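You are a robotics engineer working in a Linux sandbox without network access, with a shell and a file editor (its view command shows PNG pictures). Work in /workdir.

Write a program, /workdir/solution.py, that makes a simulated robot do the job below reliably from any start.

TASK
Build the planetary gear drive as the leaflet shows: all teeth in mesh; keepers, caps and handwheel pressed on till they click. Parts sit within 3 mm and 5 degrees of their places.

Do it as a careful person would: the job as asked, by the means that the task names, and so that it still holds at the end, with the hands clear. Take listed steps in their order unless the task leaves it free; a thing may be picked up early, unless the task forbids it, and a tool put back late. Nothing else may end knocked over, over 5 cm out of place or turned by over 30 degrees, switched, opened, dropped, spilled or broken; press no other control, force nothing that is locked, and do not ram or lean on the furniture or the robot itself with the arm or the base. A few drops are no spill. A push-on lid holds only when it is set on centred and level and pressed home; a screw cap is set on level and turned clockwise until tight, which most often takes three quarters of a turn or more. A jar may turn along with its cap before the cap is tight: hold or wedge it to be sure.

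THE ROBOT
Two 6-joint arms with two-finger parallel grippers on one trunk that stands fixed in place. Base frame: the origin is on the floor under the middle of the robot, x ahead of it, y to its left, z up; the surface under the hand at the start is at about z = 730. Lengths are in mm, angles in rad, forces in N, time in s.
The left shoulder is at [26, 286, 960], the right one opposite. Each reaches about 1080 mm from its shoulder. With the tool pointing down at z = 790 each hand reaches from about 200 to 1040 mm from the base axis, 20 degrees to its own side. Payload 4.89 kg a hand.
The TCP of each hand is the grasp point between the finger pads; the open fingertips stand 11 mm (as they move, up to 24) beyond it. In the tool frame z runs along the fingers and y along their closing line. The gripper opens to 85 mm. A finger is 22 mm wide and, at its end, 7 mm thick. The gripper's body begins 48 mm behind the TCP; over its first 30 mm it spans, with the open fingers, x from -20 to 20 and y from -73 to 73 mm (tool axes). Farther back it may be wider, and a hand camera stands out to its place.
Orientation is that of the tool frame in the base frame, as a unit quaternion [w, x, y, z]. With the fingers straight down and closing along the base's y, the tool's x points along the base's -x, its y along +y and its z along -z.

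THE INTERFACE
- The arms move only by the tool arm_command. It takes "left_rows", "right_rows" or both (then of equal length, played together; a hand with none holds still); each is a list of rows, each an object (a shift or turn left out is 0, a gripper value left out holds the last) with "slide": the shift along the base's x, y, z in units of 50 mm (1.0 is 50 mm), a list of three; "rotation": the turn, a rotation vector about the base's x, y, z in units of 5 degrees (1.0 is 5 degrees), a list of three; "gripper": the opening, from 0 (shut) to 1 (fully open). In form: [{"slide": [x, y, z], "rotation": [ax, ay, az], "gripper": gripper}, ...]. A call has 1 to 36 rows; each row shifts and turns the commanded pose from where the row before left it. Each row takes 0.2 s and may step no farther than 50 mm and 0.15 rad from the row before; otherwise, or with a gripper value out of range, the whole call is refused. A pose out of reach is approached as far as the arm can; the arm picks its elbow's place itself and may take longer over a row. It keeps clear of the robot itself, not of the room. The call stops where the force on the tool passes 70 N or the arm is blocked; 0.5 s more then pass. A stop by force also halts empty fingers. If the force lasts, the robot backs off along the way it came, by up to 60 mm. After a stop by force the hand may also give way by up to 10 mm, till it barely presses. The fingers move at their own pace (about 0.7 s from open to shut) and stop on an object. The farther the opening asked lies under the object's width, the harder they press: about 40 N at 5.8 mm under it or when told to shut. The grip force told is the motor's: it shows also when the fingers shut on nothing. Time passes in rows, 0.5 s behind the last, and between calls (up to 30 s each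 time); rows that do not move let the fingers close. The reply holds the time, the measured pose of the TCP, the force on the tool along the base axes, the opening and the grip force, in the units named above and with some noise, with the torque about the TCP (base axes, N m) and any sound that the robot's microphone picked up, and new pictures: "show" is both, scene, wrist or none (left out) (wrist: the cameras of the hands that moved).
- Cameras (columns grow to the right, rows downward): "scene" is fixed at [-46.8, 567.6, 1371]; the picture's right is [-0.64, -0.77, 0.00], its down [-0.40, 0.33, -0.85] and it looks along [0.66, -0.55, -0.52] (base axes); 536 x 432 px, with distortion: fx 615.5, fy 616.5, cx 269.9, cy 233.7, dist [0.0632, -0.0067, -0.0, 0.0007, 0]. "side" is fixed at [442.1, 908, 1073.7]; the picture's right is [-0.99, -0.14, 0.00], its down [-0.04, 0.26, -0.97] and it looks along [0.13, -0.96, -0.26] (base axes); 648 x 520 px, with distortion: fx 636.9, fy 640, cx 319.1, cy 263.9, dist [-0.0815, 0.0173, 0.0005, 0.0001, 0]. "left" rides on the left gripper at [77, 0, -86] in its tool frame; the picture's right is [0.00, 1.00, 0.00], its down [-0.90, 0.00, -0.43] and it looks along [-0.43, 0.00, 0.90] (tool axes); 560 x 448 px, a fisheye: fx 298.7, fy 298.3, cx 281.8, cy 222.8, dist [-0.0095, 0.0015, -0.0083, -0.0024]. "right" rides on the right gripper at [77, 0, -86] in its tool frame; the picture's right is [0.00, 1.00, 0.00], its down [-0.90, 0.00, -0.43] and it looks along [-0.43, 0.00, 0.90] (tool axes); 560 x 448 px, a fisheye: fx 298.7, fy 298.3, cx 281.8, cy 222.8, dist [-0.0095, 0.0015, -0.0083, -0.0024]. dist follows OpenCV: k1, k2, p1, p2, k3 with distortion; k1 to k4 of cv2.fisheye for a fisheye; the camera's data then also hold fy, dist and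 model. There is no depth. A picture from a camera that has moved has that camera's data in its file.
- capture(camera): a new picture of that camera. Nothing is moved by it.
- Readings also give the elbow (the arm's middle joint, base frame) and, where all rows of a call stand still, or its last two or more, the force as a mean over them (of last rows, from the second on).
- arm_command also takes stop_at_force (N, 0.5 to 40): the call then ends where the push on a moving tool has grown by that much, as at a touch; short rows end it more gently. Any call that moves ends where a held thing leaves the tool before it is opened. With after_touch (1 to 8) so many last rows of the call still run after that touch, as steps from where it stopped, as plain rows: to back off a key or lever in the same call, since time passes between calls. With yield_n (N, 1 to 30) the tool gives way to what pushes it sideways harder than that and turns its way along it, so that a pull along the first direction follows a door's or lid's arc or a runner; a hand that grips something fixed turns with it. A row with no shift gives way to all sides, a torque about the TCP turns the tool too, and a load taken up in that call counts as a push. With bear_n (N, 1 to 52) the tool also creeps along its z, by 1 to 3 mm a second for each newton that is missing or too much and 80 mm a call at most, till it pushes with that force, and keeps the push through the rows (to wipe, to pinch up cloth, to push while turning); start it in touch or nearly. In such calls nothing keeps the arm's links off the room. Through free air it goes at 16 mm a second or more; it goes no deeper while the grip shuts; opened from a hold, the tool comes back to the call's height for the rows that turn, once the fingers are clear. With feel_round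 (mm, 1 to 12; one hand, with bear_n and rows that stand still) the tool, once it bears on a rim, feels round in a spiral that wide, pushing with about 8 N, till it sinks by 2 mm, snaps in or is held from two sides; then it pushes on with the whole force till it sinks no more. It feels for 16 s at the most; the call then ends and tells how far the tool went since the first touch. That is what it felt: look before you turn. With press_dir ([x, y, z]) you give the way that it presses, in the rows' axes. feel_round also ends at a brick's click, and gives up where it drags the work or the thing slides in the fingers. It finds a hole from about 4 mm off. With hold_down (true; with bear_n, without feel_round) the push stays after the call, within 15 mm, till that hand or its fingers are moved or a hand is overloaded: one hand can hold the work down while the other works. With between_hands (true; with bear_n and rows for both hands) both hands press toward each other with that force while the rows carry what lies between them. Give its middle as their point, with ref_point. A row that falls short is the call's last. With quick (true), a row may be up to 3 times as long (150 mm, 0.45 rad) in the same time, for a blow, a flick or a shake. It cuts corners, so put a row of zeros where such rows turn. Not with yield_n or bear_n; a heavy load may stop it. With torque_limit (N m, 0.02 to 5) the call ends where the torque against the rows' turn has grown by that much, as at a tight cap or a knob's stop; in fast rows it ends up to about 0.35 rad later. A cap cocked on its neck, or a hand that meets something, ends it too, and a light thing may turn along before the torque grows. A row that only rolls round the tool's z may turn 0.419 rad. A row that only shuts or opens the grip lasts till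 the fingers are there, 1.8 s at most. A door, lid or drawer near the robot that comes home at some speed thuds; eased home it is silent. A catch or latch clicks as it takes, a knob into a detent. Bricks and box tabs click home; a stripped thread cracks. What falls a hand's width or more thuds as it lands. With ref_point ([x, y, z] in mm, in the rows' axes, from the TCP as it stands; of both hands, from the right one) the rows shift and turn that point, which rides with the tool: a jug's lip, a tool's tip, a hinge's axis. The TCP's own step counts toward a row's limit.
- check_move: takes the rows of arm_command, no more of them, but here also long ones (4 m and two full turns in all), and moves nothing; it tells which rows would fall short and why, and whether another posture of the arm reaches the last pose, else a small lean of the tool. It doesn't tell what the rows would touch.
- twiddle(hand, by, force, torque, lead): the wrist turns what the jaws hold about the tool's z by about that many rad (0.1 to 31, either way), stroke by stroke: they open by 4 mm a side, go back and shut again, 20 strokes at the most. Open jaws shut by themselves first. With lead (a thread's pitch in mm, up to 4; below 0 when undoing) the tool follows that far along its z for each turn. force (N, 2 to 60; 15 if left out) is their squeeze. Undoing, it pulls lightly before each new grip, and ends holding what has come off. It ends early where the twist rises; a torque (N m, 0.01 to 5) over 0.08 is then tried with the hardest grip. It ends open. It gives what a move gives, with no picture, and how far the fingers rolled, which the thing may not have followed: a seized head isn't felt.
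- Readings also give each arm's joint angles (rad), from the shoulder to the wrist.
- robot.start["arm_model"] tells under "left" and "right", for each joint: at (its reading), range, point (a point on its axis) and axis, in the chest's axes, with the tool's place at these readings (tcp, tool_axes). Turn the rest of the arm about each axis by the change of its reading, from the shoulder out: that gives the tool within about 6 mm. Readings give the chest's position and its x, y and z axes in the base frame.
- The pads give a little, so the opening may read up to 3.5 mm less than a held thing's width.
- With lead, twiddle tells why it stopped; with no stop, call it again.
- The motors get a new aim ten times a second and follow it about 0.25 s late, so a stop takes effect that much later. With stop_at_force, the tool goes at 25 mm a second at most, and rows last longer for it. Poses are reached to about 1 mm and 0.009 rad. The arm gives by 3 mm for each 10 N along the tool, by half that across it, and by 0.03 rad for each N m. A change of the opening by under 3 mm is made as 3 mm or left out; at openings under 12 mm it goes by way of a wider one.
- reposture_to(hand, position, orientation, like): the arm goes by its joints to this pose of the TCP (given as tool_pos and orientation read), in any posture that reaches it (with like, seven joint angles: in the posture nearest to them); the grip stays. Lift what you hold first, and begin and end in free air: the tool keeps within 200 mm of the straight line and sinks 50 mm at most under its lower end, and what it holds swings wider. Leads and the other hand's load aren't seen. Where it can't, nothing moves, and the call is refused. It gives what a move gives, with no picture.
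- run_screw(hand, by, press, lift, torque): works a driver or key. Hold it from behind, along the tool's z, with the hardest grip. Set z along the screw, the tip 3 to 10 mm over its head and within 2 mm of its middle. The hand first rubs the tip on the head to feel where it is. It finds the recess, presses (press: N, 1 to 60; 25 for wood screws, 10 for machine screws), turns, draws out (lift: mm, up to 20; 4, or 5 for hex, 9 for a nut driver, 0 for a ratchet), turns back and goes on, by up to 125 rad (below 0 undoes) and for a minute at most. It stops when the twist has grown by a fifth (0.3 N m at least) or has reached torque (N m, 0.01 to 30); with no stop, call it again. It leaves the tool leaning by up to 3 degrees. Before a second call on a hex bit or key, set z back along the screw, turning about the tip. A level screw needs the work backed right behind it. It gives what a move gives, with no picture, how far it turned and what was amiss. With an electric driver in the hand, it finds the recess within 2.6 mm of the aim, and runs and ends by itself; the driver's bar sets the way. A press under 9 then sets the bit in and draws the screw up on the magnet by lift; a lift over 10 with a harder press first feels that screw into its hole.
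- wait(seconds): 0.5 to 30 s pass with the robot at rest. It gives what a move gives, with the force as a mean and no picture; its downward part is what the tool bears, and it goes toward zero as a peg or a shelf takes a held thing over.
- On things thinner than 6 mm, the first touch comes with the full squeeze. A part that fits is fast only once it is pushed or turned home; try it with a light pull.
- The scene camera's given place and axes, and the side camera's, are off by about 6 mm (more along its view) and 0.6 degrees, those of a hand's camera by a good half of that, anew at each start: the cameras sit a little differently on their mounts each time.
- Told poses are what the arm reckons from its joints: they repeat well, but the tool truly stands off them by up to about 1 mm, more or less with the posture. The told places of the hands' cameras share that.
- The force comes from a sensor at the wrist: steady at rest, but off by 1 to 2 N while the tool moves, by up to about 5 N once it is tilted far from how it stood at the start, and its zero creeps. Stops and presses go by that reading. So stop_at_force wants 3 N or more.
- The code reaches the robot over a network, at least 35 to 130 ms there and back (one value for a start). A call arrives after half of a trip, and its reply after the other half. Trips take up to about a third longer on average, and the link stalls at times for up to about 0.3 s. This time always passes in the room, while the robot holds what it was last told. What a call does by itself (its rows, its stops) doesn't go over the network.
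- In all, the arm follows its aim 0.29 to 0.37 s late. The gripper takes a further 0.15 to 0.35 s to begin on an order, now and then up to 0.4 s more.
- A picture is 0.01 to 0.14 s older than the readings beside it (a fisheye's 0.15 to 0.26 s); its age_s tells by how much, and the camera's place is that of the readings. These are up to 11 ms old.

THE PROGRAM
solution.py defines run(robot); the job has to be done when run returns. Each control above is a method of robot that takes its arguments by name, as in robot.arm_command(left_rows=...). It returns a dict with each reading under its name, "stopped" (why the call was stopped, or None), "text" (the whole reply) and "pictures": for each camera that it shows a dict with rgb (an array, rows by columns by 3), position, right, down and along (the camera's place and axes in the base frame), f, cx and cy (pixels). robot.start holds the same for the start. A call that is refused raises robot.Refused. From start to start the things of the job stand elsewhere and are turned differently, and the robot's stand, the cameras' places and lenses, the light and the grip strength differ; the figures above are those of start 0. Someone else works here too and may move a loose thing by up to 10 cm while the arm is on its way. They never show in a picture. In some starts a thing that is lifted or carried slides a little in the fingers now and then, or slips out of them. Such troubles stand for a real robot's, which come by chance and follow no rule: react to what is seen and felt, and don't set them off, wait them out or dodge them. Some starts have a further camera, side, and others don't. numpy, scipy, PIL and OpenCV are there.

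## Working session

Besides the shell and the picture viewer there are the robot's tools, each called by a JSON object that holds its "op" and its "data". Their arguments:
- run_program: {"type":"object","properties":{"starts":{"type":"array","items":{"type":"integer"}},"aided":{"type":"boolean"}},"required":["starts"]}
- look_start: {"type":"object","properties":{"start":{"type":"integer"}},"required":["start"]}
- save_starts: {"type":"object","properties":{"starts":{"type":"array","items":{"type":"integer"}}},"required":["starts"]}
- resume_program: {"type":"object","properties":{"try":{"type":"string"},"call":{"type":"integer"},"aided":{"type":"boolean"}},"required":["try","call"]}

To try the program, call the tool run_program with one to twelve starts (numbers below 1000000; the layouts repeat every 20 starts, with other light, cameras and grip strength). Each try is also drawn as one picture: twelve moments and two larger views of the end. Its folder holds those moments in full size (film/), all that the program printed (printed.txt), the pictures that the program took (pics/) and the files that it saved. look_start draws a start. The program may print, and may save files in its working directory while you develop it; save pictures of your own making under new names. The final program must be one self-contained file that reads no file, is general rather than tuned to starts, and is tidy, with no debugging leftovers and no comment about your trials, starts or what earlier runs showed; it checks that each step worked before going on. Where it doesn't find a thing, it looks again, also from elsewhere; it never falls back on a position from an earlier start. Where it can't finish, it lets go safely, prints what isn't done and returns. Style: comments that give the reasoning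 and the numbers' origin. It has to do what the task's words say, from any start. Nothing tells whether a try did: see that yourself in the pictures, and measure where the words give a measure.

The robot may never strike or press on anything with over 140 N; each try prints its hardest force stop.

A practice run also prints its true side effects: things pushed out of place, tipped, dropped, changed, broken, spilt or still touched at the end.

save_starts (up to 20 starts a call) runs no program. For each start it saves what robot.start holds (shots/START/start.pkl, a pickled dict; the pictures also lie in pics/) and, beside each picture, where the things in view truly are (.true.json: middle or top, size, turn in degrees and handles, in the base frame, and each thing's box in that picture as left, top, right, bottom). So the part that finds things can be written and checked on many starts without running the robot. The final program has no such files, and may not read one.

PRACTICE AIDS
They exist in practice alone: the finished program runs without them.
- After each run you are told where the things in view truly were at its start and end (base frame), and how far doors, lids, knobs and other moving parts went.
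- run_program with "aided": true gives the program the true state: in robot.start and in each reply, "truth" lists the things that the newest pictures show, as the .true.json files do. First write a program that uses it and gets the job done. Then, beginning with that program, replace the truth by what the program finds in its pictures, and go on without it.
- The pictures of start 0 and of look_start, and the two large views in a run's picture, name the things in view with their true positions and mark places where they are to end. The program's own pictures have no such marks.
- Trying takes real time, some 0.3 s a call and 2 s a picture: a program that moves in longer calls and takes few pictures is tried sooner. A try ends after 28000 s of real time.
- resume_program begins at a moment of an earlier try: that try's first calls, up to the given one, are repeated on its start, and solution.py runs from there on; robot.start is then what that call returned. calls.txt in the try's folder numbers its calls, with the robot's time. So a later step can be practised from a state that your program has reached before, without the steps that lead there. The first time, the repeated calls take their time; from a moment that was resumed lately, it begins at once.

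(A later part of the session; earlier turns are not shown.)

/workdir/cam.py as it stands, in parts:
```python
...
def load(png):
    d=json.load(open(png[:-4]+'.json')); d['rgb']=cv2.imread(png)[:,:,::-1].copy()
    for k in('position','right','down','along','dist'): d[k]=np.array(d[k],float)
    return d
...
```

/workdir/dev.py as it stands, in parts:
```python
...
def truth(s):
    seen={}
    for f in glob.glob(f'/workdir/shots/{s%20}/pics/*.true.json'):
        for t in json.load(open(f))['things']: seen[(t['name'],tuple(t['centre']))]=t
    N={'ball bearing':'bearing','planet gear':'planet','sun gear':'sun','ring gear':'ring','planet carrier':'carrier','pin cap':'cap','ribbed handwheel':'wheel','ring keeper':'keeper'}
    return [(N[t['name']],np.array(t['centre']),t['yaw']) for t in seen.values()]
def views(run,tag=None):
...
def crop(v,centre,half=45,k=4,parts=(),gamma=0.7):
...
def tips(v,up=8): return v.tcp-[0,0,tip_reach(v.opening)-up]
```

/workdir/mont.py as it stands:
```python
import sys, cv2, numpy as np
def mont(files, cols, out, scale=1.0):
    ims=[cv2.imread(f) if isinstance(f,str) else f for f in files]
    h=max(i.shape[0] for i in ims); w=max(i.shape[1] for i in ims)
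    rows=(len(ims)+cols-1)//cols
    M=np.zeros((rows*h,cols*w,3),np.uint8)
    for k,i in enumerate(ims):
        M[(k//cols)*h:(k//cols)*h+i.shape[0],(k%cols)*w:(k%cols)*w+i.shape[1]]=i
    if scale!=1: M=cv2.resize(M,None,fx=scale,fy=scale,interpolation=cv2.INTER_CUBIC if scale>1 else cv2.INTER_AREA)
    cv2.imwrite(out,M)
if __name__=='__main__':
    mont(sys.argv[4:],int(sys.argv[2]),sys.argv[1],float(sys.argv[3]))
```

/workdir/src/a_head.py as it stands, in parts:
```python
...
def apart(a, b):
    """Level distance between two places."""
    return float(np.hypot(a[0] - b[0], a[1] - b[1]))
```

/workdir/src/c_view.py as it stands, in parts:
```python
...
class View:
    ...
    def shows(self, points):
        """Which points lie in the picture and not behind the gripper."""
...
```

View /workdir/v/a.png

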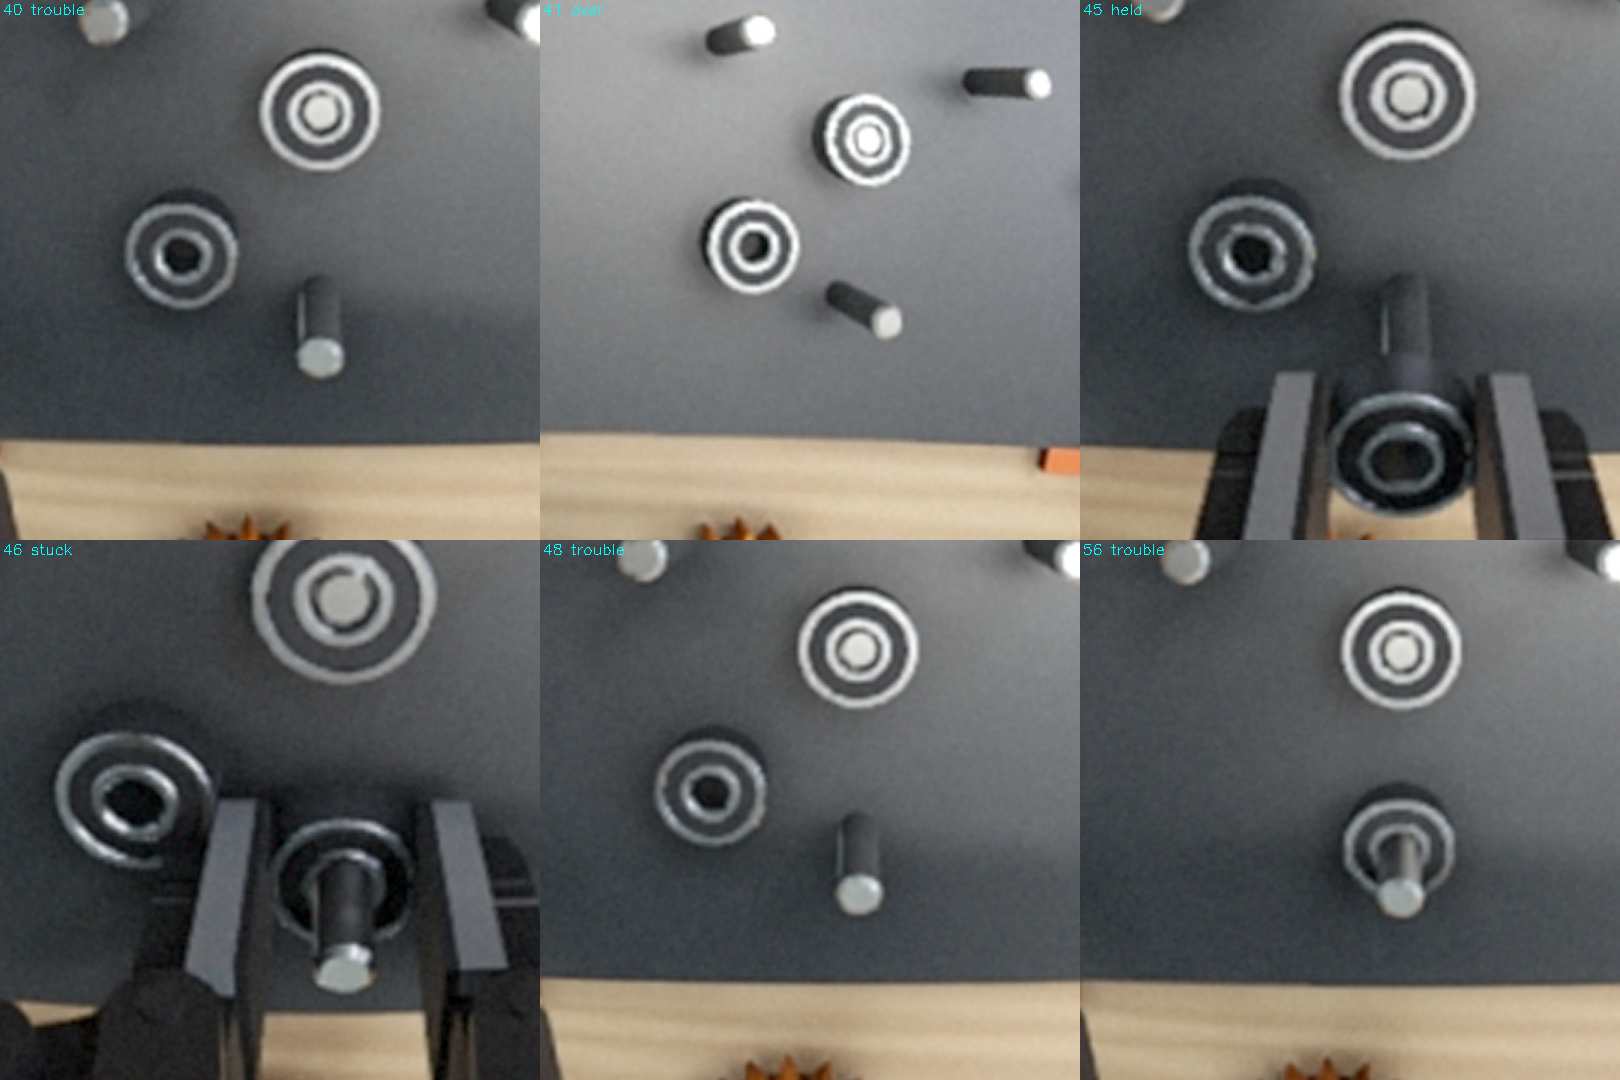

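```bash
cd /workdir && python3 - <<'EOF'
from dev import *
st=pickle.load(open('shots/0/start.pkl','rb'))
for j in st['arm_model']['right']['joints'] if isinstance(st['arm_model']['right'],dict) and 'joints' in st['arm_model']['right'] else [st['arm_model']['right']]: print(j)
V=views('014_start20'); T=truth(20); ims=[]
for kind in ('keeper','carrier'):
  for t in [t for t in T if t[0]==kind]:
    c=[v for v in V if v.info['tag'] in('hover','gripped','after','held') and v.shows(t[1][None])[0] and np.linalg.norm(v.at-t[1])<230 and v.info['n']<74]
    c.sort(key=lambda v:-apart(v.at,t[1])/np.linalg.norm(v.at-t[1])**2)
    for v in c[:2]: ims.append(crop(v,t[1],40 if kind=='keeper' else 80,10 if kind=='keeper' else 5)[::2,::2])
for v in V:
    if v.info['tag']=='gripped' and any(t[0]=='keeper' and apart(t[1],v.tcp)<5 for t in T):
        im=crop(v,tips(v,0),50,4); ims.append(im)
mont(ims,4,'v/a.png')
EOF
```

```text
{'at': [-0.16441, 0.0103, 0.0, 1.89595, 1.9059, 1.57115, -0.16441], 'range': [[-2.96706, 2.96706], [-1.65806, 1.95477], [0.0, 0.0], [0.03491, 2.86234], [-1.15192, 4.76475], [-2.96706, 2.96706], [-3.05433, 3.05433]], 'point': [[60.0, -420.0, 0.0], [82.6, -283.9, 0.0], [82.6, -283.9, 0.0], [65.4, -413.8, 425.0], [430.6, -474.4, 296.0], [451.4, -349.1, 296.0], [550.0, -365.5, 195.9]], 'axis': [[0.0, 0.0, 1.0], [0.1636, 0.9865, 0.0], [0.0, 0.0, 0.0], [0.1636, 0.9865, 0.0], [-0.1636, -0.9865, 0.0], [-0.9865, 0.1636, 0.0003], [-0.0003, -0.0004, -1.0]], 'slides': [False, False, False, False, False, False, False], 'tcp': [550.0, -365.5, 53.9], 'tool_axes': [[-1.0, -0.0001, 0.0003], [-0.0001, 1.0, -0.0004], [-0.0003, -0.0004, -1.0]]}
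```

View /workdir/v/a.png

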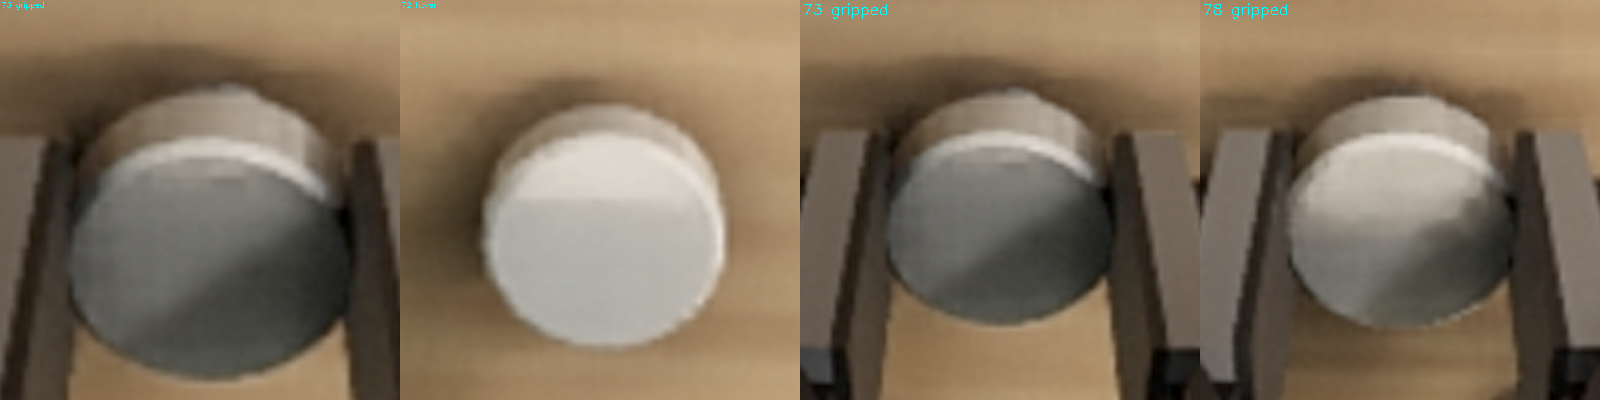

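```bash
cd /workdir && ls && wc -l src/* && cat src/a_head.py src/b_kit.py src/c_view.py
```

```text
build.py
cal0.pkl
cal0.py
cam.py
dev.py
devhooks.py
fit0.py
kb.pkl
keep
ld6.py
mont.py
pics
plates.pkl
runs
shots
solution.py
src
start0
t_det.py
t_det2.py
t_held.py
t_kb.py
t_mos.py
t_pl.py
t_pl2.py
t_pl3.py
t_res.py
t_res_at.py
t_rz.py
t_sits.py
t_sl.py
t_slip.py
t_survey.py
t_w.py
t_w2.py
tr.sh
v
   39 src/a_head.py
   77 src/b_kit.py
  229 src/c_view.py
  144 src/d_find.py
  195 src/e_hand.py
   54 src/f_bench.py
  408 src/g_job.py
 1146 total
"""Builds the planetary gear drive with two arms and their hand cameras.

The leaflet's order: four bearings, three planets, the sun, the ring, two keepers, the carrier,
three caps, the handwheel.

Each hand first calibrates its camera on the base plate and surveys its side of the table. Every
part is then measured from close by, gripped, measured again in the fingers together with the
plate, set on by feel and checked in a new picture. A step that fails is begun again.

Lengths are in mm and angles in rad. A pose is (x, y, z of the underside, yaw) in the base frame.
"""
import cv2
import numpy as np
from scipy.optimize import least_squares
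from scipy.spatial.transform import Rotation

PI = np.pi
DEG = PI / 180


def turn(angle):
    """Matrix of a turn about the vertical."""
    c, s = np.cos(angle), np.sin(angle)
    return np.array([[c, -s, 0], [s, c, 0], [0, 0, 1]])


def heading(angle):
    return np.array([np.cos(angle), np.sin(angle), 0.0])


def wrap(angle, period=2 * PI):
    return (angle + period / 2) % period - period / 2


def apart(a, b):
    """Level distance between two places."""
    return float(np.hypot(a[0] - b[0], a[1] - b[1]))


# ---------------------------------------------------------------------------------------------
# The kit. Its sizes were measured in calibrated close-up pictures of the parts.
# An outline is an array of edge points: x, y, z and the level normal nx, ny, in the part's frame.
# ---------------------------------------------------------------------------------------------

def arc(radius, z, count, centre=(0, 0), start=0.0, sweep=2 * PI):
    a = start + sweep * (np.arange(count) + 0.5) / count
    return np.c_[centre[0] + radius * np.cos(a), centre[1] + radius * np.sin(a),
                 np.full(count, float(z)), np.cos(a), np.sin(a)]


def line(a, b, z, count):
    """Points from a to b; the normal points to the right of that way."""
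    a, b = np.array(a, float), np.array(b, float)
    t = (np.arange(count)[:, None] + 0.5) / count
    normal = np.array([b[1] - a[1], a[0] - b[0]]) / np.linalg.norm(b - a)
    return np.c_[a + t * (b - a), np.full(count, float(z)), np.tile(normal, (count, 1))]


def ribbed(radius, z):
    """The handwheel's rim: 24 ribs, 0.9 mm deep."""
    a = 2 * PI * (np.arange(120) + 0.5) / 120
    r = radius + 0.45 * np.cos(24 * a)
    normal = a + np.arctan(24 * 0.45 * np.sin(24 * a) / r)
    return np.c_[r * np.cos(a), r * np.sin(a), np.full(120, float(z)), np.cos(normal), np.sin(normal)]


def around(count, *pieces):
    """The pieces and their mirror images, repeated all round."""
    half = np.vstack(pieces)
    both = np.vstack([half, half * [1, -1, 1, 1, -1]])
    turns = [turn(2 * PI * k / count)[:2, :2].T for k in range(count)]
    return np.vstack([np.c_[both[:, :2] @ m, both[:, 2], both[:, 3:] @ m] for m in turns])


ORBIT = 40.5                    # from the plate's middle to the three tall pins
OUTLINE = {
    'bearing': np.vstack([arc(9.1, 11, 48), arc(5.9, 11, 32), arc(10.8, 10.8, 24), arc(4.3, 11, 12)]),
    'planet': np.vstack([arc(11.4, 11.8, 60),
                         around(15, line((19.5, 1.7), (22.5, 1.4), 11.3, 2), line((22.5, 1.4), (24.7, 0.5), 11.3, 1),
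                                arc(19, 12, 1, start=7 * DEG, sweep=5 * DEG))]),
    'sun': np.vstack([arc(7.6, 34.6, 60),
                      around(12, line((15, 1.6), (18, 1.4), 11.3, 2), line((18, 1.4), (20.3, 0.5), 11.3, 1),
                             arc(14.3, 12.5, 1, start=9 * DEG, sweep=6 * DEG))]),
    'ring': np.vstack([arc(74.8, 11.8, 168),
                       around(42, line((61, 0.5), (66, 2.2), 11.5, 2), arc(66.7, 12, 1, start=3 * DEG, sweep=DEG))]),
    'keeper': arc(13.1, 19.8, 64),
    'carrier': np.vstack([arc(8.8, 11, 30),
                          around(3, line((13.5, 7.5), (34, 7.5), 11, 10), arc(14.4, 11, 3, start=35 * DEG, sweep=25 * DEG),
                                 arc(9.2, 11, 9, (ORBIT, 0), sweep=120 * DEG), arc(4.4, 11, 7, (ORBIT, 0), sweep=PI))]),
    'cap': arc(7.8, 11.7, 48),
    'wheel': ribbed(21.2, 15.6),
}
# Lower edges, which show only on the camera's side. With them a slanted view can't mistake one rim for another.
FOOT = {
    'bearing': arc(10.9, 0.3, 40),
    'planet': around(15, line((22.5, 1.4), (19.5, 1.7), 0.7, 2), line((24.7, 0.5), (22.5, 1.4), 0.7, 2)),
    'sun': np.vstack([arc(7.8, 13, 40), around(12, line((18, 1.4), (15, 1.6), 0.7, 2), line((20.3, 0.5), (18, 1.4), 0.7, 2))]),
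    'ring': arc(75, 0.2, 168),
    'keeper': arc(13.1, 13, 64),
    'carrier': around(3, line((34, 7.5), (13.5, 7.5), 0.3, 10)),
    'cap': arc(8, 0.2, 48),
    'wheel': ribbed(21.4, 0.3),
}
PERIOD = {'planet': 2 * PI / 15, 'sun': 2 * PI / 12, 'ring': 2 * PI / 42, 'carrier': 2 * PI / 3, 'wheel': 2 * PI / 24}
HEIGHT = {'bearing': 11, 'planet': 12, 'sun': 35, 'ring': 12, 'keeper': 21, 'carrier': 11, 'cap': 13, 'wheel': 16}
RADIUS = {'bearing': 11, 'planet': 25, 'sun': 20.6, 'ring': 75, 'keeper': 13, 'carrier': 49.7, 'cap': 8, 'wheel': 21.6}
# The least edge score that counts as the part. It is higher where other grey things come close.
LEAST_EDGES = {'bearing': 0.38, 'planet': 0.35, 'sun': 0.3, 'ring': 0.3, 'keeper': 0.6, 'carrier': 0.52, 'cap': 0.35, 'wheel': 0.35}
TABLE = 730.0                   # the task's figure; each hand refines it by a touch
PLATE_HALF = np.array([80.0, 100.0])
PLATE_THICK = 8.0
PLATE_EDGE = np.vstack([line((80, -68), (80, 68), 0, 68), line((-80, 68), (-80, -68), 0, 68),
                        line((48, 100), (-48, 100), 0, 48), line((-48, -100), (48, -100), 0, 48)])
LABEL = np.array([-68.0, 75.0, 0.0])    # the white lettering, which tells the plate's two ends apart


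# ---------------------------------------------------------------------------------------------
# Pictures
# ---------------------------------------------------------------------------------------------

TOOL_DOWN = np.diag([-1.0, 1.0, -1.0])
CAMERA_AT = np.array([77.0, 0.0, -86.0])        # in the tool frame, from the task
CAMERA_AXES = np.array([[0, 1, 0], [-0.9026, 0, -0.4305], [-0.4305, 0, 0.9026]])
FIELD = 1.02                    # the fisheye's picture is black beyond this angle
FINGER_HALF = 11.0              # half a finger's width


def tip_reach(opening):
    """How far the fingertips stand beyond the TCP (felt on the table at six openings)."""
    return float(np.interp(opening, [0, 12.5, 25, 42, 59, 72, 85], [24.2, 24.5, 24.1, 22.5, 19.1, 15.6, 11]))


class View:
    """A hand camera's picture. `mount` corrects the camera's told place: a shift and a turn."""

    def __init__(self, picture, opening, mount=np.zeros(6)):
        self.rgb = np.ascontiguousarray(picture['rgb'])
        self.opening = opening
        self.focal = np.array([picture['f'], picture['fy']])
        self.centre = np.array([picture['cx'], picture['cy']])
        self.lens = np.r_[np.array(picture['dist'], float)[::-1], 1.0]
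        u, _, vt = np.linalg.svd(np.array([picture[k] for k in ('right', 'down', 'along')], float))
        self.told_axes = u @ vt
        self.told_at = np.array(picture['position'], float)
        # The camera's place is read more finely than the tool's, so the hand's pose comes from it.
        self.tool_axes = self.told_axes.T @ CAMERA_AXES
        self.tcp = self.told_at - self.tool_axes @ CAMERA_AT
        self.hand = np.r_[self.tcp, np.arctan2(-self.tool_axes[0, 1], self.tool_axes[1, 1])]
        self.set_mount(mount)
        self.tensors = {}

    def set_mount(self, mount):
        self.at = self.told_at + self.told_axes.T @ mount[:3]
        self.axes = Rotation.from_rotvec(mount[3:]).as_matrix() @ self.told_axes

    def project(self, points):
        c = (points - self.at) @ self.axes.T
        r = np.hypot(c[..., 0], c[..., 1]) + 1e-9
        angle = np.minimum(np.arctan2(r, c[..., 2]), 1.3)
        bent = angle * np.polyval(self.lens, angle * angle)
        return self.centre + self.focal * c[..., :2] * (bent / r)[..., None]

    def shows(self, points):
        """Which points lie in the picture and not behind the gripper."""
        uv = self.project(points)
        height, width = self.rgb.shape[:2]
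        inside = ((uv > 3) & (uv < [width - 4, height - 4])).all(-1)
        inside &= np.linalg.norm((uv - self.centre) / self.focal, axis=-1) < FIELD
        # A line of sight is lost if it crosses the fingers' slab above their tips and outside the gap.
        ray = (points - self.told_at) @ self.tool_axes
        across = np.maximum(-ray[..., 0], 1e-6)
        slab = FINGER_HALF + 2.5
        to_tips = (tip_reach(self.opening) + 2.5 - CAMERA_AT[2]) / np.maximum(ray[..., 2], 1e-6)
        enters = (CAMERA_AT[0] - slab) / across
        leaves = np.minimum(np.minimum((CAMERA_AT[0] + slab) / across, to_tips), 1)
        finger = (enters < leaves) & (np.abs(ray[..., 1]) * leaves > self.opening / 2 - 2)
        body = (enters < 1) & (CAMERA_AT[2] + enters * ray[..., 2] < -35)
        return inside & ~finger & ~body

    def colours(self, points):
        uv = self.project(points).astype(np.float32)
        flat = uv.reshape(-1, uv.shape[-2], 2)
        return cv2.remap(self.rgb, flat, None, cv2.INTER_LINEAR).reshape(points.shape).astype(np.float32)

    def from_above(self, middle, half, z, step):
        """The level plane at height z as a map: its points, their colours and which of them show."""
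        g = np.arange(-half, half + step / 2, step)
        points = np.stack(np.broadcast_arrays(middle[0] + g[:, None], middle[1] + g[None, :], z), -1)
        return points, self.colours(points), self.shows(points)

    def tensor(self, blur):
        """Structure tensor of the colours at twice the resolution: edges of any colour count."""
        if blur not in self.tensors:
            big = cv2.resize(self.rgb.astype(np.float32), None, fx=2, fy=2, interpolation=cv2.INTER_CUBIC)
            big = cv2.GaussianBlur(big, (0, 0), 2 * blur)
            gx, gy = cv2.Sobel(big, -1, 1, 0) / 4, cv2.Sobel(big, -1, 0, 1) / 4
            mean = np.full((1, 3), 1 / 3)
            self.tensors[blur] = np.dstack([cv2.transform(m, mean) for m in (gx * gx, gx * gy, gy * gy)])
        return self.tensors[blur]


def put(points, pose):
    """Points of a part's frame in the base frame."""
    return np.asarray(points, float) @ turn(pose[3]).T + pose[:3]


def compose(frame, pose):
    """A pose that is given in another pose's frame, in the base frame."""
    return np.r_[put(pose[:3], frame), frame[3] + pose[3]]


def relative(frame, pose):
    return np.r_[(pose[:3] - frame[:3]) @ turn(frame[3]), pose[3] - frame[3]]


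def edge_support(view, outline, poses, blur, soft):
    """For each pose and outline point, from 0 to 1: is there an edge, running the right way?"""
    c, s = np.cos(poses[:, 3:]), np.sin(poses[:, 3:])
    x, y, z, nx, ny = outline.T
    points = np.stack([poses[:, :1] + c * x - s * y, poses[:, 1:2] + s * x + c * y, poses[:, 2:3] + z], -1)
    along = np.stack([-s * nx - c * ny, c * nx - s * ny, np.zeros(points.shape[:2])], -1)
    uv = view.project(points)
    t = view.project(points + 0.1 * along) - uv
    t /= np.linalg.norm(t, axis=-1, keepdims=True) + 1e-12
    j = cv2.remap(view.tensor(blur), (2 * uv + 0.5).astype(np.float32), None, cv2.INTER_LINEAR)
    lengthwise = j[..., 0] * t[..., 0] ** 2 + 2 * j[..., 1] * t[..., 0] * t[..., 1] + j[..., 2] * t[..., 1] ** 2
    crosswise = j[..., 0] + j[..., 2] - lengthwise
    edge = np.maximum(np.sqrt(np.maximum(crosswise, 0)) - np.sqrt(np.maximum(lengthwise, 0)), 0)
    return edge / (edge + soft)     # saturates, so that a few glints can't outweigh a whole outline


def visible_edges(view, kind, pose):
    foot = FOOT[kind]
    sight = relative(pose, np.r_[view.at, 0])[:3] - foot[:, :3]
    sight = sight[:, :2] / np.linalg.norm(sight, axis=1, keepdims=True)
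    outward = foot[:, :2] / np.linalg.norm(foot[:, :2], axis=1, keepdims=True)
    edges = np.vstack([OUTLINE[kind], foot[((sight * foot[:, 3:]).sum(1) > 0) & ((sight * outward).sum(1) > 0.2)]])
    return edges[view.shows(put(edges[:, :3], pose))]


def fit_part(view, kind, guess, reach):
    """The pose within `reach` (and half a tooth of yaw) whose outline best lies on edges, and its score."""
    pose = np.array(guess, float)
    outline = visible_edges(view, kind, pose)
    if len(outline) < 0.25 * len(OUTLINE[kind]):
        return pose, 0.0
    radius = np.hypot(outline[:, 0], outline[:, 1]).max()
    swing = min(PERIOD.get(kind, 0) / 2, 15 * DEG) if reach else 0
    pixel = np.linalg.norm(pose[:3] - view.at) / view.focal[0]

    def best(points, step, shifts, turns, blur, soft):
        g = np.arange(-shifts, shifts + 1) * step
        grid = np.array([(a, b, 0, 0) for a in g for b in g])
        batches = [pose + grid + [0, 0, 0, k * step / radius] for k in range(-turns, turns + 1)]
        scores = [edge_support(view, points, batch, blur, soft).mean(1) for batch in batches]
        return np.vstack(batches)[np.argmax(np.concatenate(scores))]

    step = max(1.5 * pixel, 0.7)
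    sparse = outline[np.random.default_rng(0).permutation(len(outline))[:130]]
    pose = best(sparse, step, int(np.ceil(reach / step)), int(np.ceil(swing * radius / step)), 1.0, 8)
    for fine in (step / 2, step / 3, step / 4, 0.1, 0.05):
        pose = best(outline, fine, 1, int(swing > 0), 0.7, 20)
    return pose, float(edge_support(view, outline, pose[None], 0.7, 8).mean())


def tint(rgb):
    """Red and blue against green, in logarithms, so that shade drops out; and the brightness."""
    log = np.log(rgb + 8)
    return np.stack([log[..., 0] - log[..., 1], log[..., 2] - log[..., 1], log.mean(-1)], -1)


def ramp(value, zero, one):
    return np.clip((value - zero) / (one - zero), 0, 1).astype(np.float32)


def mean_under(values, stencil):
    """The mean of a map's values under the stencil, wherever it is laid."""
    return cv2.filter2D(values, -1, (stencil / stencil.sum()).astype(np.float32))


def plate_edges(view, plate, reach):
    """The plate's outline in a picture: model points, where each is seen, and its normal there."""
    model = PLATE_EDGE[:, :3].copy()
    normals = np.c_[PLATE_EDGE[:, 3:], np.zeros(len(model))] @ turn(plate[3]).T
    # On a side that faces the camera, the outline is the plate's foot.
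    model[((view.at - put(model, plate)) * normals).sum(1) > 0, 2] = -PLATE_THICK
    points = put(model, plate)
    uv = view.project(points)
    t = view.project(points + 0.1 * np.cross([0, 0, 1], normals)) - uv
    n = np.c_[t[:, 1], -t[:, 0]] / (np.linalg.norm(t, axis=1, keepdims=True) + 1e-12)
    n *= np.sign(((view.project(points + 0.1 * normals) - uv) * n).sum(1))[:, None]
    rgb = cv2.GaussianBlur(view.rgb.astype(np.float32), (0, 0), 0.7)

    def across(middles, offsets):
        return cv2.remap(rgb, (middles[:, None] + offsets[:, None] * n[:, None]).astype(np.float32), None, cv2.INTER_CUBIC)

    # Red shows the step from plate to wood best, also where the plate glares.
    offsets = np.arange(-reach - 1, reach + 1.01, 0.25)
    profile = across(uv, offsets)[..., 0]
    rise = profile[:, 8:] - profile[:, :-8]
    k = rise[:, 1:-1].argmax(1) + 1
    before, peak, after = (rise[np.arange(len(k)), k + d] for d in (-1, 0, 1))
    offset = offsets[4:-4][k] + 0.25 * np.clip((before - after) / (2 * (before - 2 * peak + after) - 1e-6), -1, 1)
    seen = uv + offset[:, None] * n
    # The step has to go from the plate's grey to wood: that leaves out shadows and the parts that hide the edge.
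    inside, outside = np.moveaxis(tint(np.maximum(across(seen, np.array([-2.5, 2.5])), 0))[..., :2], 1, 0)
    good = (peak > 15) & view.shows(points) & ((outside - inside) @ [1, -1] > 0.15)
    if good.any():
        good &= np.linalg.norm(inside - np.median(inside[good], axis=0), axis=1) < 0.15
    return model[good], seen[good], n[good]


def edge_errors(view, plate, edges):
    model, seen, normal = edges
    return ((view.project(put(model, plate)) - seen) * normal).sum(1)


def find_plate(view):
    """The plate's rough pose: a grey rectangle of its size with wood all round. None if there is none."""
    step = 4.0
    top = TABLE + PLATE_THICK
    points, rgb, shown = view.from_above(view.at + [150, 0, 0], 520, top, step)
    usual = np.median(rgb[shown & (np.linalg.norm(points - view.at, axis=-1) < 1.4 * (view.at[2] - top))], axis=0)
    warmth = (rgb[..., 0] - rgb[..., 2]) / max(usual[0] - usual[2], 20)
    wood = np.where(shown, ramp(warmth, 0.3, 0.6), 0.5).astype(np.float32)
    grey = np.where(shown, ramp(np.abs(warmth), 0.6, 0.3) * ramp(rgb[..., 0] / usual[0], 0.9, 0.6), 0.5).astype(np.float32)
    g = np.arange(-36, 37) * step
    grid = np.stack(np.broadcast_arrays(g[:, None], g[None, :]), -1)
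    found = (0, None)
    for yaw in np.arange(-90, 90, 3) * DEG:
        outside = (np.abs(grid @ turn(yaw)[:2, :2]) - PLATE_HALF).max(-1)
        inner, frame = (outside < 0) & (outside > -40), (outside > 0) & (outside < 20)
        score = mean_under(grey, inner) + mean_under(wood, frame) - 1
        k = np.unravel_index(score.argmax(), score.shape)
        if score[k] > found[0]:
            found = (score[k], np.r_[points[k], yaw])
    return found[1] if found[0] > 0.55 else None


def lettering(views, plate):
    """How much white print shows where the label is on a plate of this pose."""
    patch = put(LABEL + np.mgrid[-7:8, -18:19, :1].reshape(3, -1).T, plate)
    return np.median([np.std(view.colours(patch)[:, 1]) for view in views if view.shows(patch).all()] or [0])
```

```bash
cd /workdir && cat src/d_find.py src/e_hand.py
```

```text
# ---------------------------------------------------------------------------------------------
# Finding loose parts
# ---------------------------------------------------------------------------------------------

def off_plate(points, plate):
    """How far points lie outside the plate's rectangle (below 0 inside)."""
    return (np.abs(((points - plate[:3]) @ turn(plate[3]))[..., :2]) - PLATE_HALF).max(-1)


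def along_sight(view, point, z):
    """Where the line of sight through a point meets the height z."""
    return view.at + (point - view.at) * (z - view.at[2]) / (point[..., 2:] - view.at[2])


class Part:
    def __init__(self, kind, pose, quality=0.0):
        self.kind, self.pose, self.quality = kind, np.array(pose, float), quality

    def outline(self):
        return put(OUTLINE[self.kind][:, :3], self.pose)

    def outside(self, points):
        """How far points lie outside the part's footprint (below 0 inside)."""
        x, y = points[..., 0] - self.pose[0], points[..., 1] - self.pose[1]
        r = np.hypot(x, y)
        if self.kind == 'ring':
            return np.abs(r - 67.7) - 7.3
        if self.kind == 'carrier':
            a = wrap(np.arctan2(y, x) - self.pose[3], PERIOD['carrier'])
            return np.minimum(r - 14.4, np.hypot(np.maximum(r * np.cos(a) - ORBIT, 0), r * np.sin(a)) - 9.2)
        return r - RADIUS[self.kind]


def distinct(parts):
    """One part for each place. The carrier's ends pass for bearings, so it goes first."""
    kept = []
    for part in sorted(parts, key=lambda p: (p.kind != 'carrier', -p.quality)):
        if not any(other.outside(part.pose) < 7 or (other.kind == part.kind and apart(other.pose, part.pose) < RADIUS[part.kind])
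                   for other in kept):
            kept.append(part)
    return kept


def mottle(view, part):
    """How much the brightness varies over the middle of a part's top: a keeper's is plain, a bearing's is not."""
    points = put(np.vstack([arc(radius, HEIGHT[part.kind], 16)[:, :3] for radius in (2, 5, 7.5, 10)]), part.pose)
    light = tint(view.colours(points))[view.shows(points), 2]
    return float(np.subtract(*np.percentile(light, [85, 15]))) if len(light) else 0.0


class Ground:
    """A picture as a map of the table, its colours taken against the wood nearby.

    That takes out the lamp's glare, the shadows and the camera's colour cast.
    """
    STEP = 1.5

    def __init__(self, view, plate):
        self.view, self.plate = view, plate
        height = view.at[2] - TABLE
        middle = view.at + 0.3 * height * np.r_[-view.tool_axes[:2, 0], 0]
        self.points, rgb, self.shown = view.from_above(middle, 0.9 * height, TABLE + 12, self.STEP)
        self.on_plate = off_plate(self.points, plate) < 5
        # Wood fills most of the view. Glare makes it up to 0.3 less warm, and white paper is 0.4 less so.
        warmth = tint(rgb) @ [1, -1, 0]
        woody = self.shown & ~self.on_plate
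        woody &= warmth > np.percentile(warmth[woody], 70) - 0.33
        usual = np.median(rgb[woody], axis=0)
        # A window of 80 mm is wider than any part's face, so its median is wood.
        wood = cv2.medianBlur(np.where(woody[..., None], rgb, usual).astype(np.uint8), 53).astype(np.float32)
        red, blue, light = np.moveaxis(tint(cv2.GaussianBlur(rgb, (0, 0), 0.6)) - tint(wood), -1, 0)
        # The ramps begin below the least that each part showed in glare, and end near its usual value.
        grey = ramp(blue - red, 0.12, 0.25) * ramp(red, -0.55, -0.35) * ramp(blue, 0.7, 0.5) * ramp(red, 0.15, 0.05)
        warm = ramp(-blue, 0.1, 0.3)
        self.likeness = {
            'bearing': grey,
            'keeper': grey * ramp(light, -0.1, 0.1),
            'carrier': grey * ramp(light, -0.7, -0.4),
            'planet': warm * ramp(red + 0.08 * blue, -0.02, 0.04),
            'sun': ramp(-blue, 0.25, 0.5) * ramp(red + 0.08 * blue, 0.04, -0.02),
            'ring': ramp(blue, 0.45, 0.7) * ramp(red, -0.3, -0.1),
            'cap': ramp(-red, 0.3, 0.5) * ramp(blue, -0.05, 0.1) * ramp(blue, 0.8, 0.55),
            'wheel': ramp(red, 0.25, 0.45) * ramp(blue, -0.1, 0.05),
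        }
        self.wood = ramp(np.hypot(red, blue), 0.22, 0.14) * ramp(light, -1.3, -1.0)

    def stencils(self, kind):
        """For each yaw worth trying: where the part's colour is, and the band round it where it isn't."""
        g = np.arange(-(RADIUS[kind] + 12) // self.STEP, (RADIUS[kind] + 12) // self.STEP + 1.5) * self.STEP
        g = g - g.mean()
        x, y = np.meshgrid(g, g, indexing='ij')
        r = np.hypot(x, y)
        if kind == 'carrier':
            for yaw in np.arange(0, 120, 8) * DEG:
                side = np.abs(r * np.sin(wrap(np.arctan2(y, x) - yaw, PERIOD[kind])))
                yield yaw, (side < 6) & (r > 10) & (r < 47), (side > 12) & (side < 22) & (r < 55)
        else:
            hole, rim = {'bearing': (5, 10), 'planet': (13, 20), 'sun': (0, 15), 'ring': (66, 74)}.get(kind, (0, RADIUS[kind] - 1))
            band = (r > RADIUS[kind] + 3) & (r < RADIUS[kind] + 11)
            yield 0.0, (r >= hole) & (r < rim), band | ((r < hole - 11) & (r > hole - 21))

    def blobs(self, kind, least=0.45):
        """Places where a patch of the part's colour and size lies on the table or the plate."""
        like = self.likeness[kind] * self.shown
        floor = np.where(self.shown, np.maximum(self.wood, self.on_plate), 0.5).astype(np.float32)
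        score, yaws = np.zeros(like.shape), np.zeros(like.shape)
        for yaw, face, band in self.stencils(kind):
            seen = np.maximum(mean_under(self.shown.astype(np.float32), face), 0.6)
            # Prints on the leaflet have no wood round them.
            match = (mean_under(like, face) / seen - mean_under(like, band)) * ramp(mean_under(floor, band), 0.2, 0.45)
            yaws[match > score] = yaw
            score = np.maximum(score, match)
        found = []
        while score.max() > least and len(found) < 12:
            k = np.unravel_index(score.argmax(), score.shape)
            under = TABLE + PLATE_THICK * (off_plate(self.points[k], self.plate) < 0)
            top = along_sight(self.view, self.points[k], under + (12 if kind == 'sun' else HEIGHT[kind]))
            found.append((np.array([top[0], top[1], under, yaws[k]]), float(score[k])))
            score[np.linalg.norm(self.points - self.points[k], axis=-1) < 1.5 * RADIUS[kind]] = 0
        return found

    def colour_at(self, part):
        """How much of the part's own colour shows just inside its outline."""
        points = part.outline()
        points = np.vstack([points + shift for shift in ([2, 0, 0], [-2, 0, 0], [0, 2, 0], [0, -2, 0])])
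        points = points[(part.outside(points) < -1) & self.view.shows(points)]
        flat = along_sight(self.view, points, TABLE + 12)
        k = np.clip(np.round((flat - self.points[0, 0])[:, :2] / self.STEP).astype(int), 0, len(self.points) - 1)
        return float(self.likeness[part.kind][tuple(k.T)].mean()) if len(k) else 0.0

    def parts(self):
        """The parts that show: patches of the right colour whose outline also lies on edges."""
        found = []
        for kind in OUTLINE:
            for guess, colour in self.blobs(kind):
                pose, edges = fit_part(self.view, kind, guess, 3)
                steep = (self.view.at[2] - TABLE) / np.linalg.norm(self.view.at - pose[:3])
                part = Part(kind, pose, colour * edges * steep)
                mistaken = kind == ('keeper' if mottle(self.view, part) > 0.3 else 'bearing')
                if edges > LEAST_EDGES[kind] and part.quality > 0.28 and not mistaken:
                    found.append(part)
        return distinct(found)


# ---------------------------------------------------------------------------------------------
# The arms
# ---------------------------------------------------------------------------------------------

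class Trouble(Exception):
    """A step did not go as planned. The hand is made free and the step is begun again."""


class GiveUp(Exception):
    """Trying again would not help."""


def tool_axes(yaw, lean=0.0):
    """The tool's axes: fingers down, leaned about the closing line (tips away from the camera), then turned."""
    return turn(yaw) @ Rotation.from_rotvec([0, -lean, 0]).as_matrix() @ TOOL_DOWN


class Hand:
    """One arm. Rows are relative to the commanded pose, which no reading tells, so it is tracked here."""

    def __init__(self, robot, side):
        self.robot, self.side = robot, side
        self.sign = 1 if side == 'left' else -1
        self.reply = robot.start
        self.lift = 0.0             # told height minus true height over the table, found by touch
        self.mount = np.zeros(6)
        self.edge_bias = 0.0
        self.plate = None           # the plate's pose as this arm reckons it
        self.pos, self.axes = self.reading()
        self.yaw, self.lean = float(np.arctan2(-self.axes[0, 1], self.axes[1, 1])), 0.0
        self.asked = self.width()
        self.load = None            # the held part, its pose in the hand's frame
        self.taken_from = None      # the hand's pose where it took that part
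        self.parked = False
        self.clicked = False

    def reading(self):
        w, x, y, z = self.reply[self.side + '_orientation']
        return np.array(self.reply[self.side + '_tool_pos']) - [0, 0, self.lift], Rotation.from_quat([x, y, z, w]).as_matrix()

    def width(self):
        return float(self.reply[self.side + '_gripper_width'])

    def force(self):
        return np.array(self.reply[self.side + '_ft_force'], float)

    def stretch(self, pos):
        """How far the arm has to reach out for this place, as a share of what it can with the fingers down.

        The arm's base, its 817 mm of links and its wrist offsets of 100 and 127 mm are from the arm model.
        """
        out = np.sqrt(max(apart(pos, (60, 420 * self.sign)) ** 2 - 127 ** 2, 0)) - 100
        return float(np.hypot(out, pos[2] - 718) / 808)

    def hull(self, pos, yaw, opening):
        """Points on the outside of the fingers, the gripper's body, the wrist, the camera and the load."""
        corners = np.array([[11, opening / 2 + 7, -tip_reach(opening)], [14, opening / 2 + 25, 15], [20, 73, 48]])
        points = [corners * [a, b, 1] for a in (1, -1) for b in (1, -1)]
        points += [arc(45, 85, 8)[:, :3], arc(60, 140, 8)[:, :3], arc(30, 65, 8, (-CAMERA_AT[0], 0))[:, :3]]
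        if self.load:
            points.append(self.load.outline()[::8] - [0, 0, 8])
        return put(np.vstack(points), np.r_[pos, yaw])

    def send(self, rows, **options):
        try:
            self.reply = self.robot.arm_command(**{self.side + '_rows': rows}, **options)
        except self.robot.Refused as reason:
            raise Trouble('a move was refused: %s' % reason)
        self.clicked |= any(line.startswith('heard') and ('snap' in line or 'click' in line)
                            for line in self.reply['text'].splitlines())
        note(self, rows, options)  #DEV

    def follow(self, share):
        """Draws the tracked pose toward the reading, which scatters by 0.3 mm about the commanded one."""
        pos, axes = self.reading()
        self.pos = self.pos + share * (pos - self.pos)
        off = Rotation.from_matrix(axes @ self.axes.T).as_rotvec()
        self.axes = Rotation.from_rotvec(share * off).as_matrix() @ self.axes
        if share == 1:
            self.yaw += wrap(np.arctan2(-axes[0, 1], axes[1, 1]) - self.yaw)
            self.lean = float(np.arctan2(axes[:, 2] @ heading(self.yaw), -axes[2, 2]))

    def move(self, pos=None, yaw=None, lean=None, opening=None, step=40.0, rest=1, **options):
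        """Goes straight to a pose. Returns False if the call was stopped."""
        pos = self.pos if pos is None else np.array(pos, float)
        yaw = self.yaw if yaw is None else yaw
        lean = self.lean if lean is None else lean
        count = int(max(1, np.ceil(np.linalg.norm(pos - self.pos) / step),
                        np.ceil(np.hypot(yaw - self.yaw, lean - self.lean) / 0.13)))
        rows, axes = [], self.axes
        for k in np.arange(1, count + 1) / count:
            following = tool_axes(self.yaw + k * (yaw - self.yaw), self.lean + k * (lean - self.lean))
            rotation = Rotation.from_matrix(following @ axes.T).as_rotvec() / (5 * DEG)
            rows.append({'slide': ((pos - self.pos) / count / 50).tolist(), 'rotation': rotation.tolist()})
            axes = following
        if opening is not None:
            self.asked = opening
            rows[0]['gripper'] = float(np.clip(opening / 85, 0, 1))
        rows += [{'slide': [0, 0, 0]}] * rest       # lets the arm, which follows 0.35 s late, come to rest
        for first in range(0, len(rows), 36):
            self.send(rows[first:first + 36], **options)
            if self.reply['stopped']:
                break
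        if self.reply['stopped']:
            return False
        self.pos, self.axes, self.yaw, self.lean = pos, axes, yaw, lean
        return True

    def fail(self):
        """Lets the arm come to rest after a stop, takes up its pose anew and reports the trouble."""
        reason = self.reply['stopped'] or 'it fell short'
        self.send([{'slide': [0, 0, 0]}] * 4)
        self.follow(1)
        raise Trouble('the %s arm: %s' % (self.side, reason))

    def go(self, pos=None, **options):
        """A move through free air, which has to arrive."""
        if not self.move(pos, **options) or np.linalg.norm(self.reading()[0] - self.pos) > 4:
            self.fail()
        self.follow(0.3)

    def sink(self, z, force, step=1.5):
        """Goes straight down to z or to a touch, 1.5 mm a row: the stop comes 0.3 s late. Returns whether it touched."""
        if self.move(self.at_height(z), step=step, stop_at_force=force):
            return False
        if 'as much as was asked' not in self.reply['stopped']:
            self.fail()
        # After a touch the commanded pose stays on the line of the rows.
        self.pos = self.at_height(self.reading()[0][2])
        return True

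    def bear(self, rows, force, **options):
        """Runs rows while pushing down. That leaves the commanded pose deep; a touch brings it back."""
        self.send(rows, bear_n=force, **options)
        self.follow(1)
        self.sink(self.pos[2] - 10, 4)
        self.follow(1)

    def at_height(self, z):
        return np.r_[self.pos[:2], z]

    def grip(self, opening):
        """A row that only works the fingers lasts till they are there. Returns the opening reached."""
        self.asked = opening
        self.send([{'gripper': float(np.clip(opening / 85, 0, 1))}])
        return self.width()

    def view_of(self, picture):
        picture = dict(picture, position=np.array(picture['position']) - [0, 0, self.lift])
        return View(picture, self.width(), self.mount)

    def look(self):
        # The picture is up to 0.26 s older than its pose, so the arm has to have stood still that long.
        self.send([{'slide': [0, 0, 0]}], show='wrist')
        keep(self, self.reply['pictures'][self.side])  #DEV
        return self.view_of(self.reply['pictures'][self.side])

    def plate_in(self, view):
        """The plate's pose in this picture. Its brackets leave it 1 mm of play, and the arm errs by as much."""
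        spread = np.array([0.6, 0.6, 0.3, 0.004])

        def errors(change):
            return np.r_[0.3 * (edge_errors(view, self.plate + change * spread, edges) + self.edge_bias), 0.15 * change]

        change = np.zeros(4)
        for reach in (4, 2):
            edges = plate_edges(view, self.plate + change * spread, reach)
            change = least_squares(errors, change, bounds=(-3, 3), loss='cauchy', f_scale=0.05 * reach).x
        return self.plate + change * spread

    def calibrate(self, views, plate):
        """Finds the camera's true seat on the hand, and the plate, from pictures of the plate's edges."""
        def unpack(x):
            for view in views:
                view.set_mount(x[:6] * [1, 1, 1, 0.01, 0.01, 0.01])
            return np.array([x[6], x[7], plate[2], 0.01 * x[8]])

        def errors(x):
            pose = unpack(x)
            # The last terms hold the mount near its told place and the blur's edge shift near zero.
            return np.concatenate([edge_errors(v, pose, e) + x[9] for v, e in zip(views, edges)] + [0.05 * x[:6], x[9:]])

        x = np.r_[np.zeros(6), plate[:2], 100 * plate[3], 0]
        for reach in (20, 10, 5, 3, 2):
            pose = unpack(x)
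            edges = [plate_edges(view, pose, reach) for view in views]
            x = least_squares(errors, x, loss='cauchy', f_scale=reach / 6).x
        misfit = np.abs(errors(x))
        log('cal', self.side, x.round(2), len(misfit), np.median(misfit).round(2), self.lift)  #DEV
        if len(misfit) < 60 * len(views) or np.median(misfit) > 0.5:
            raise Trouble("the plate's edges don't fit the pictures")
        self.plate, self.mount, self.edge_bias = unpack(x), x[:6] * [1, 1, 1, 0.01, 0.01, 0.01], x[9]
        self.plate = max((self.plate, self.plate + [0, 0, 0, PI]), key=lambda pose: lettering(views, pose))
```

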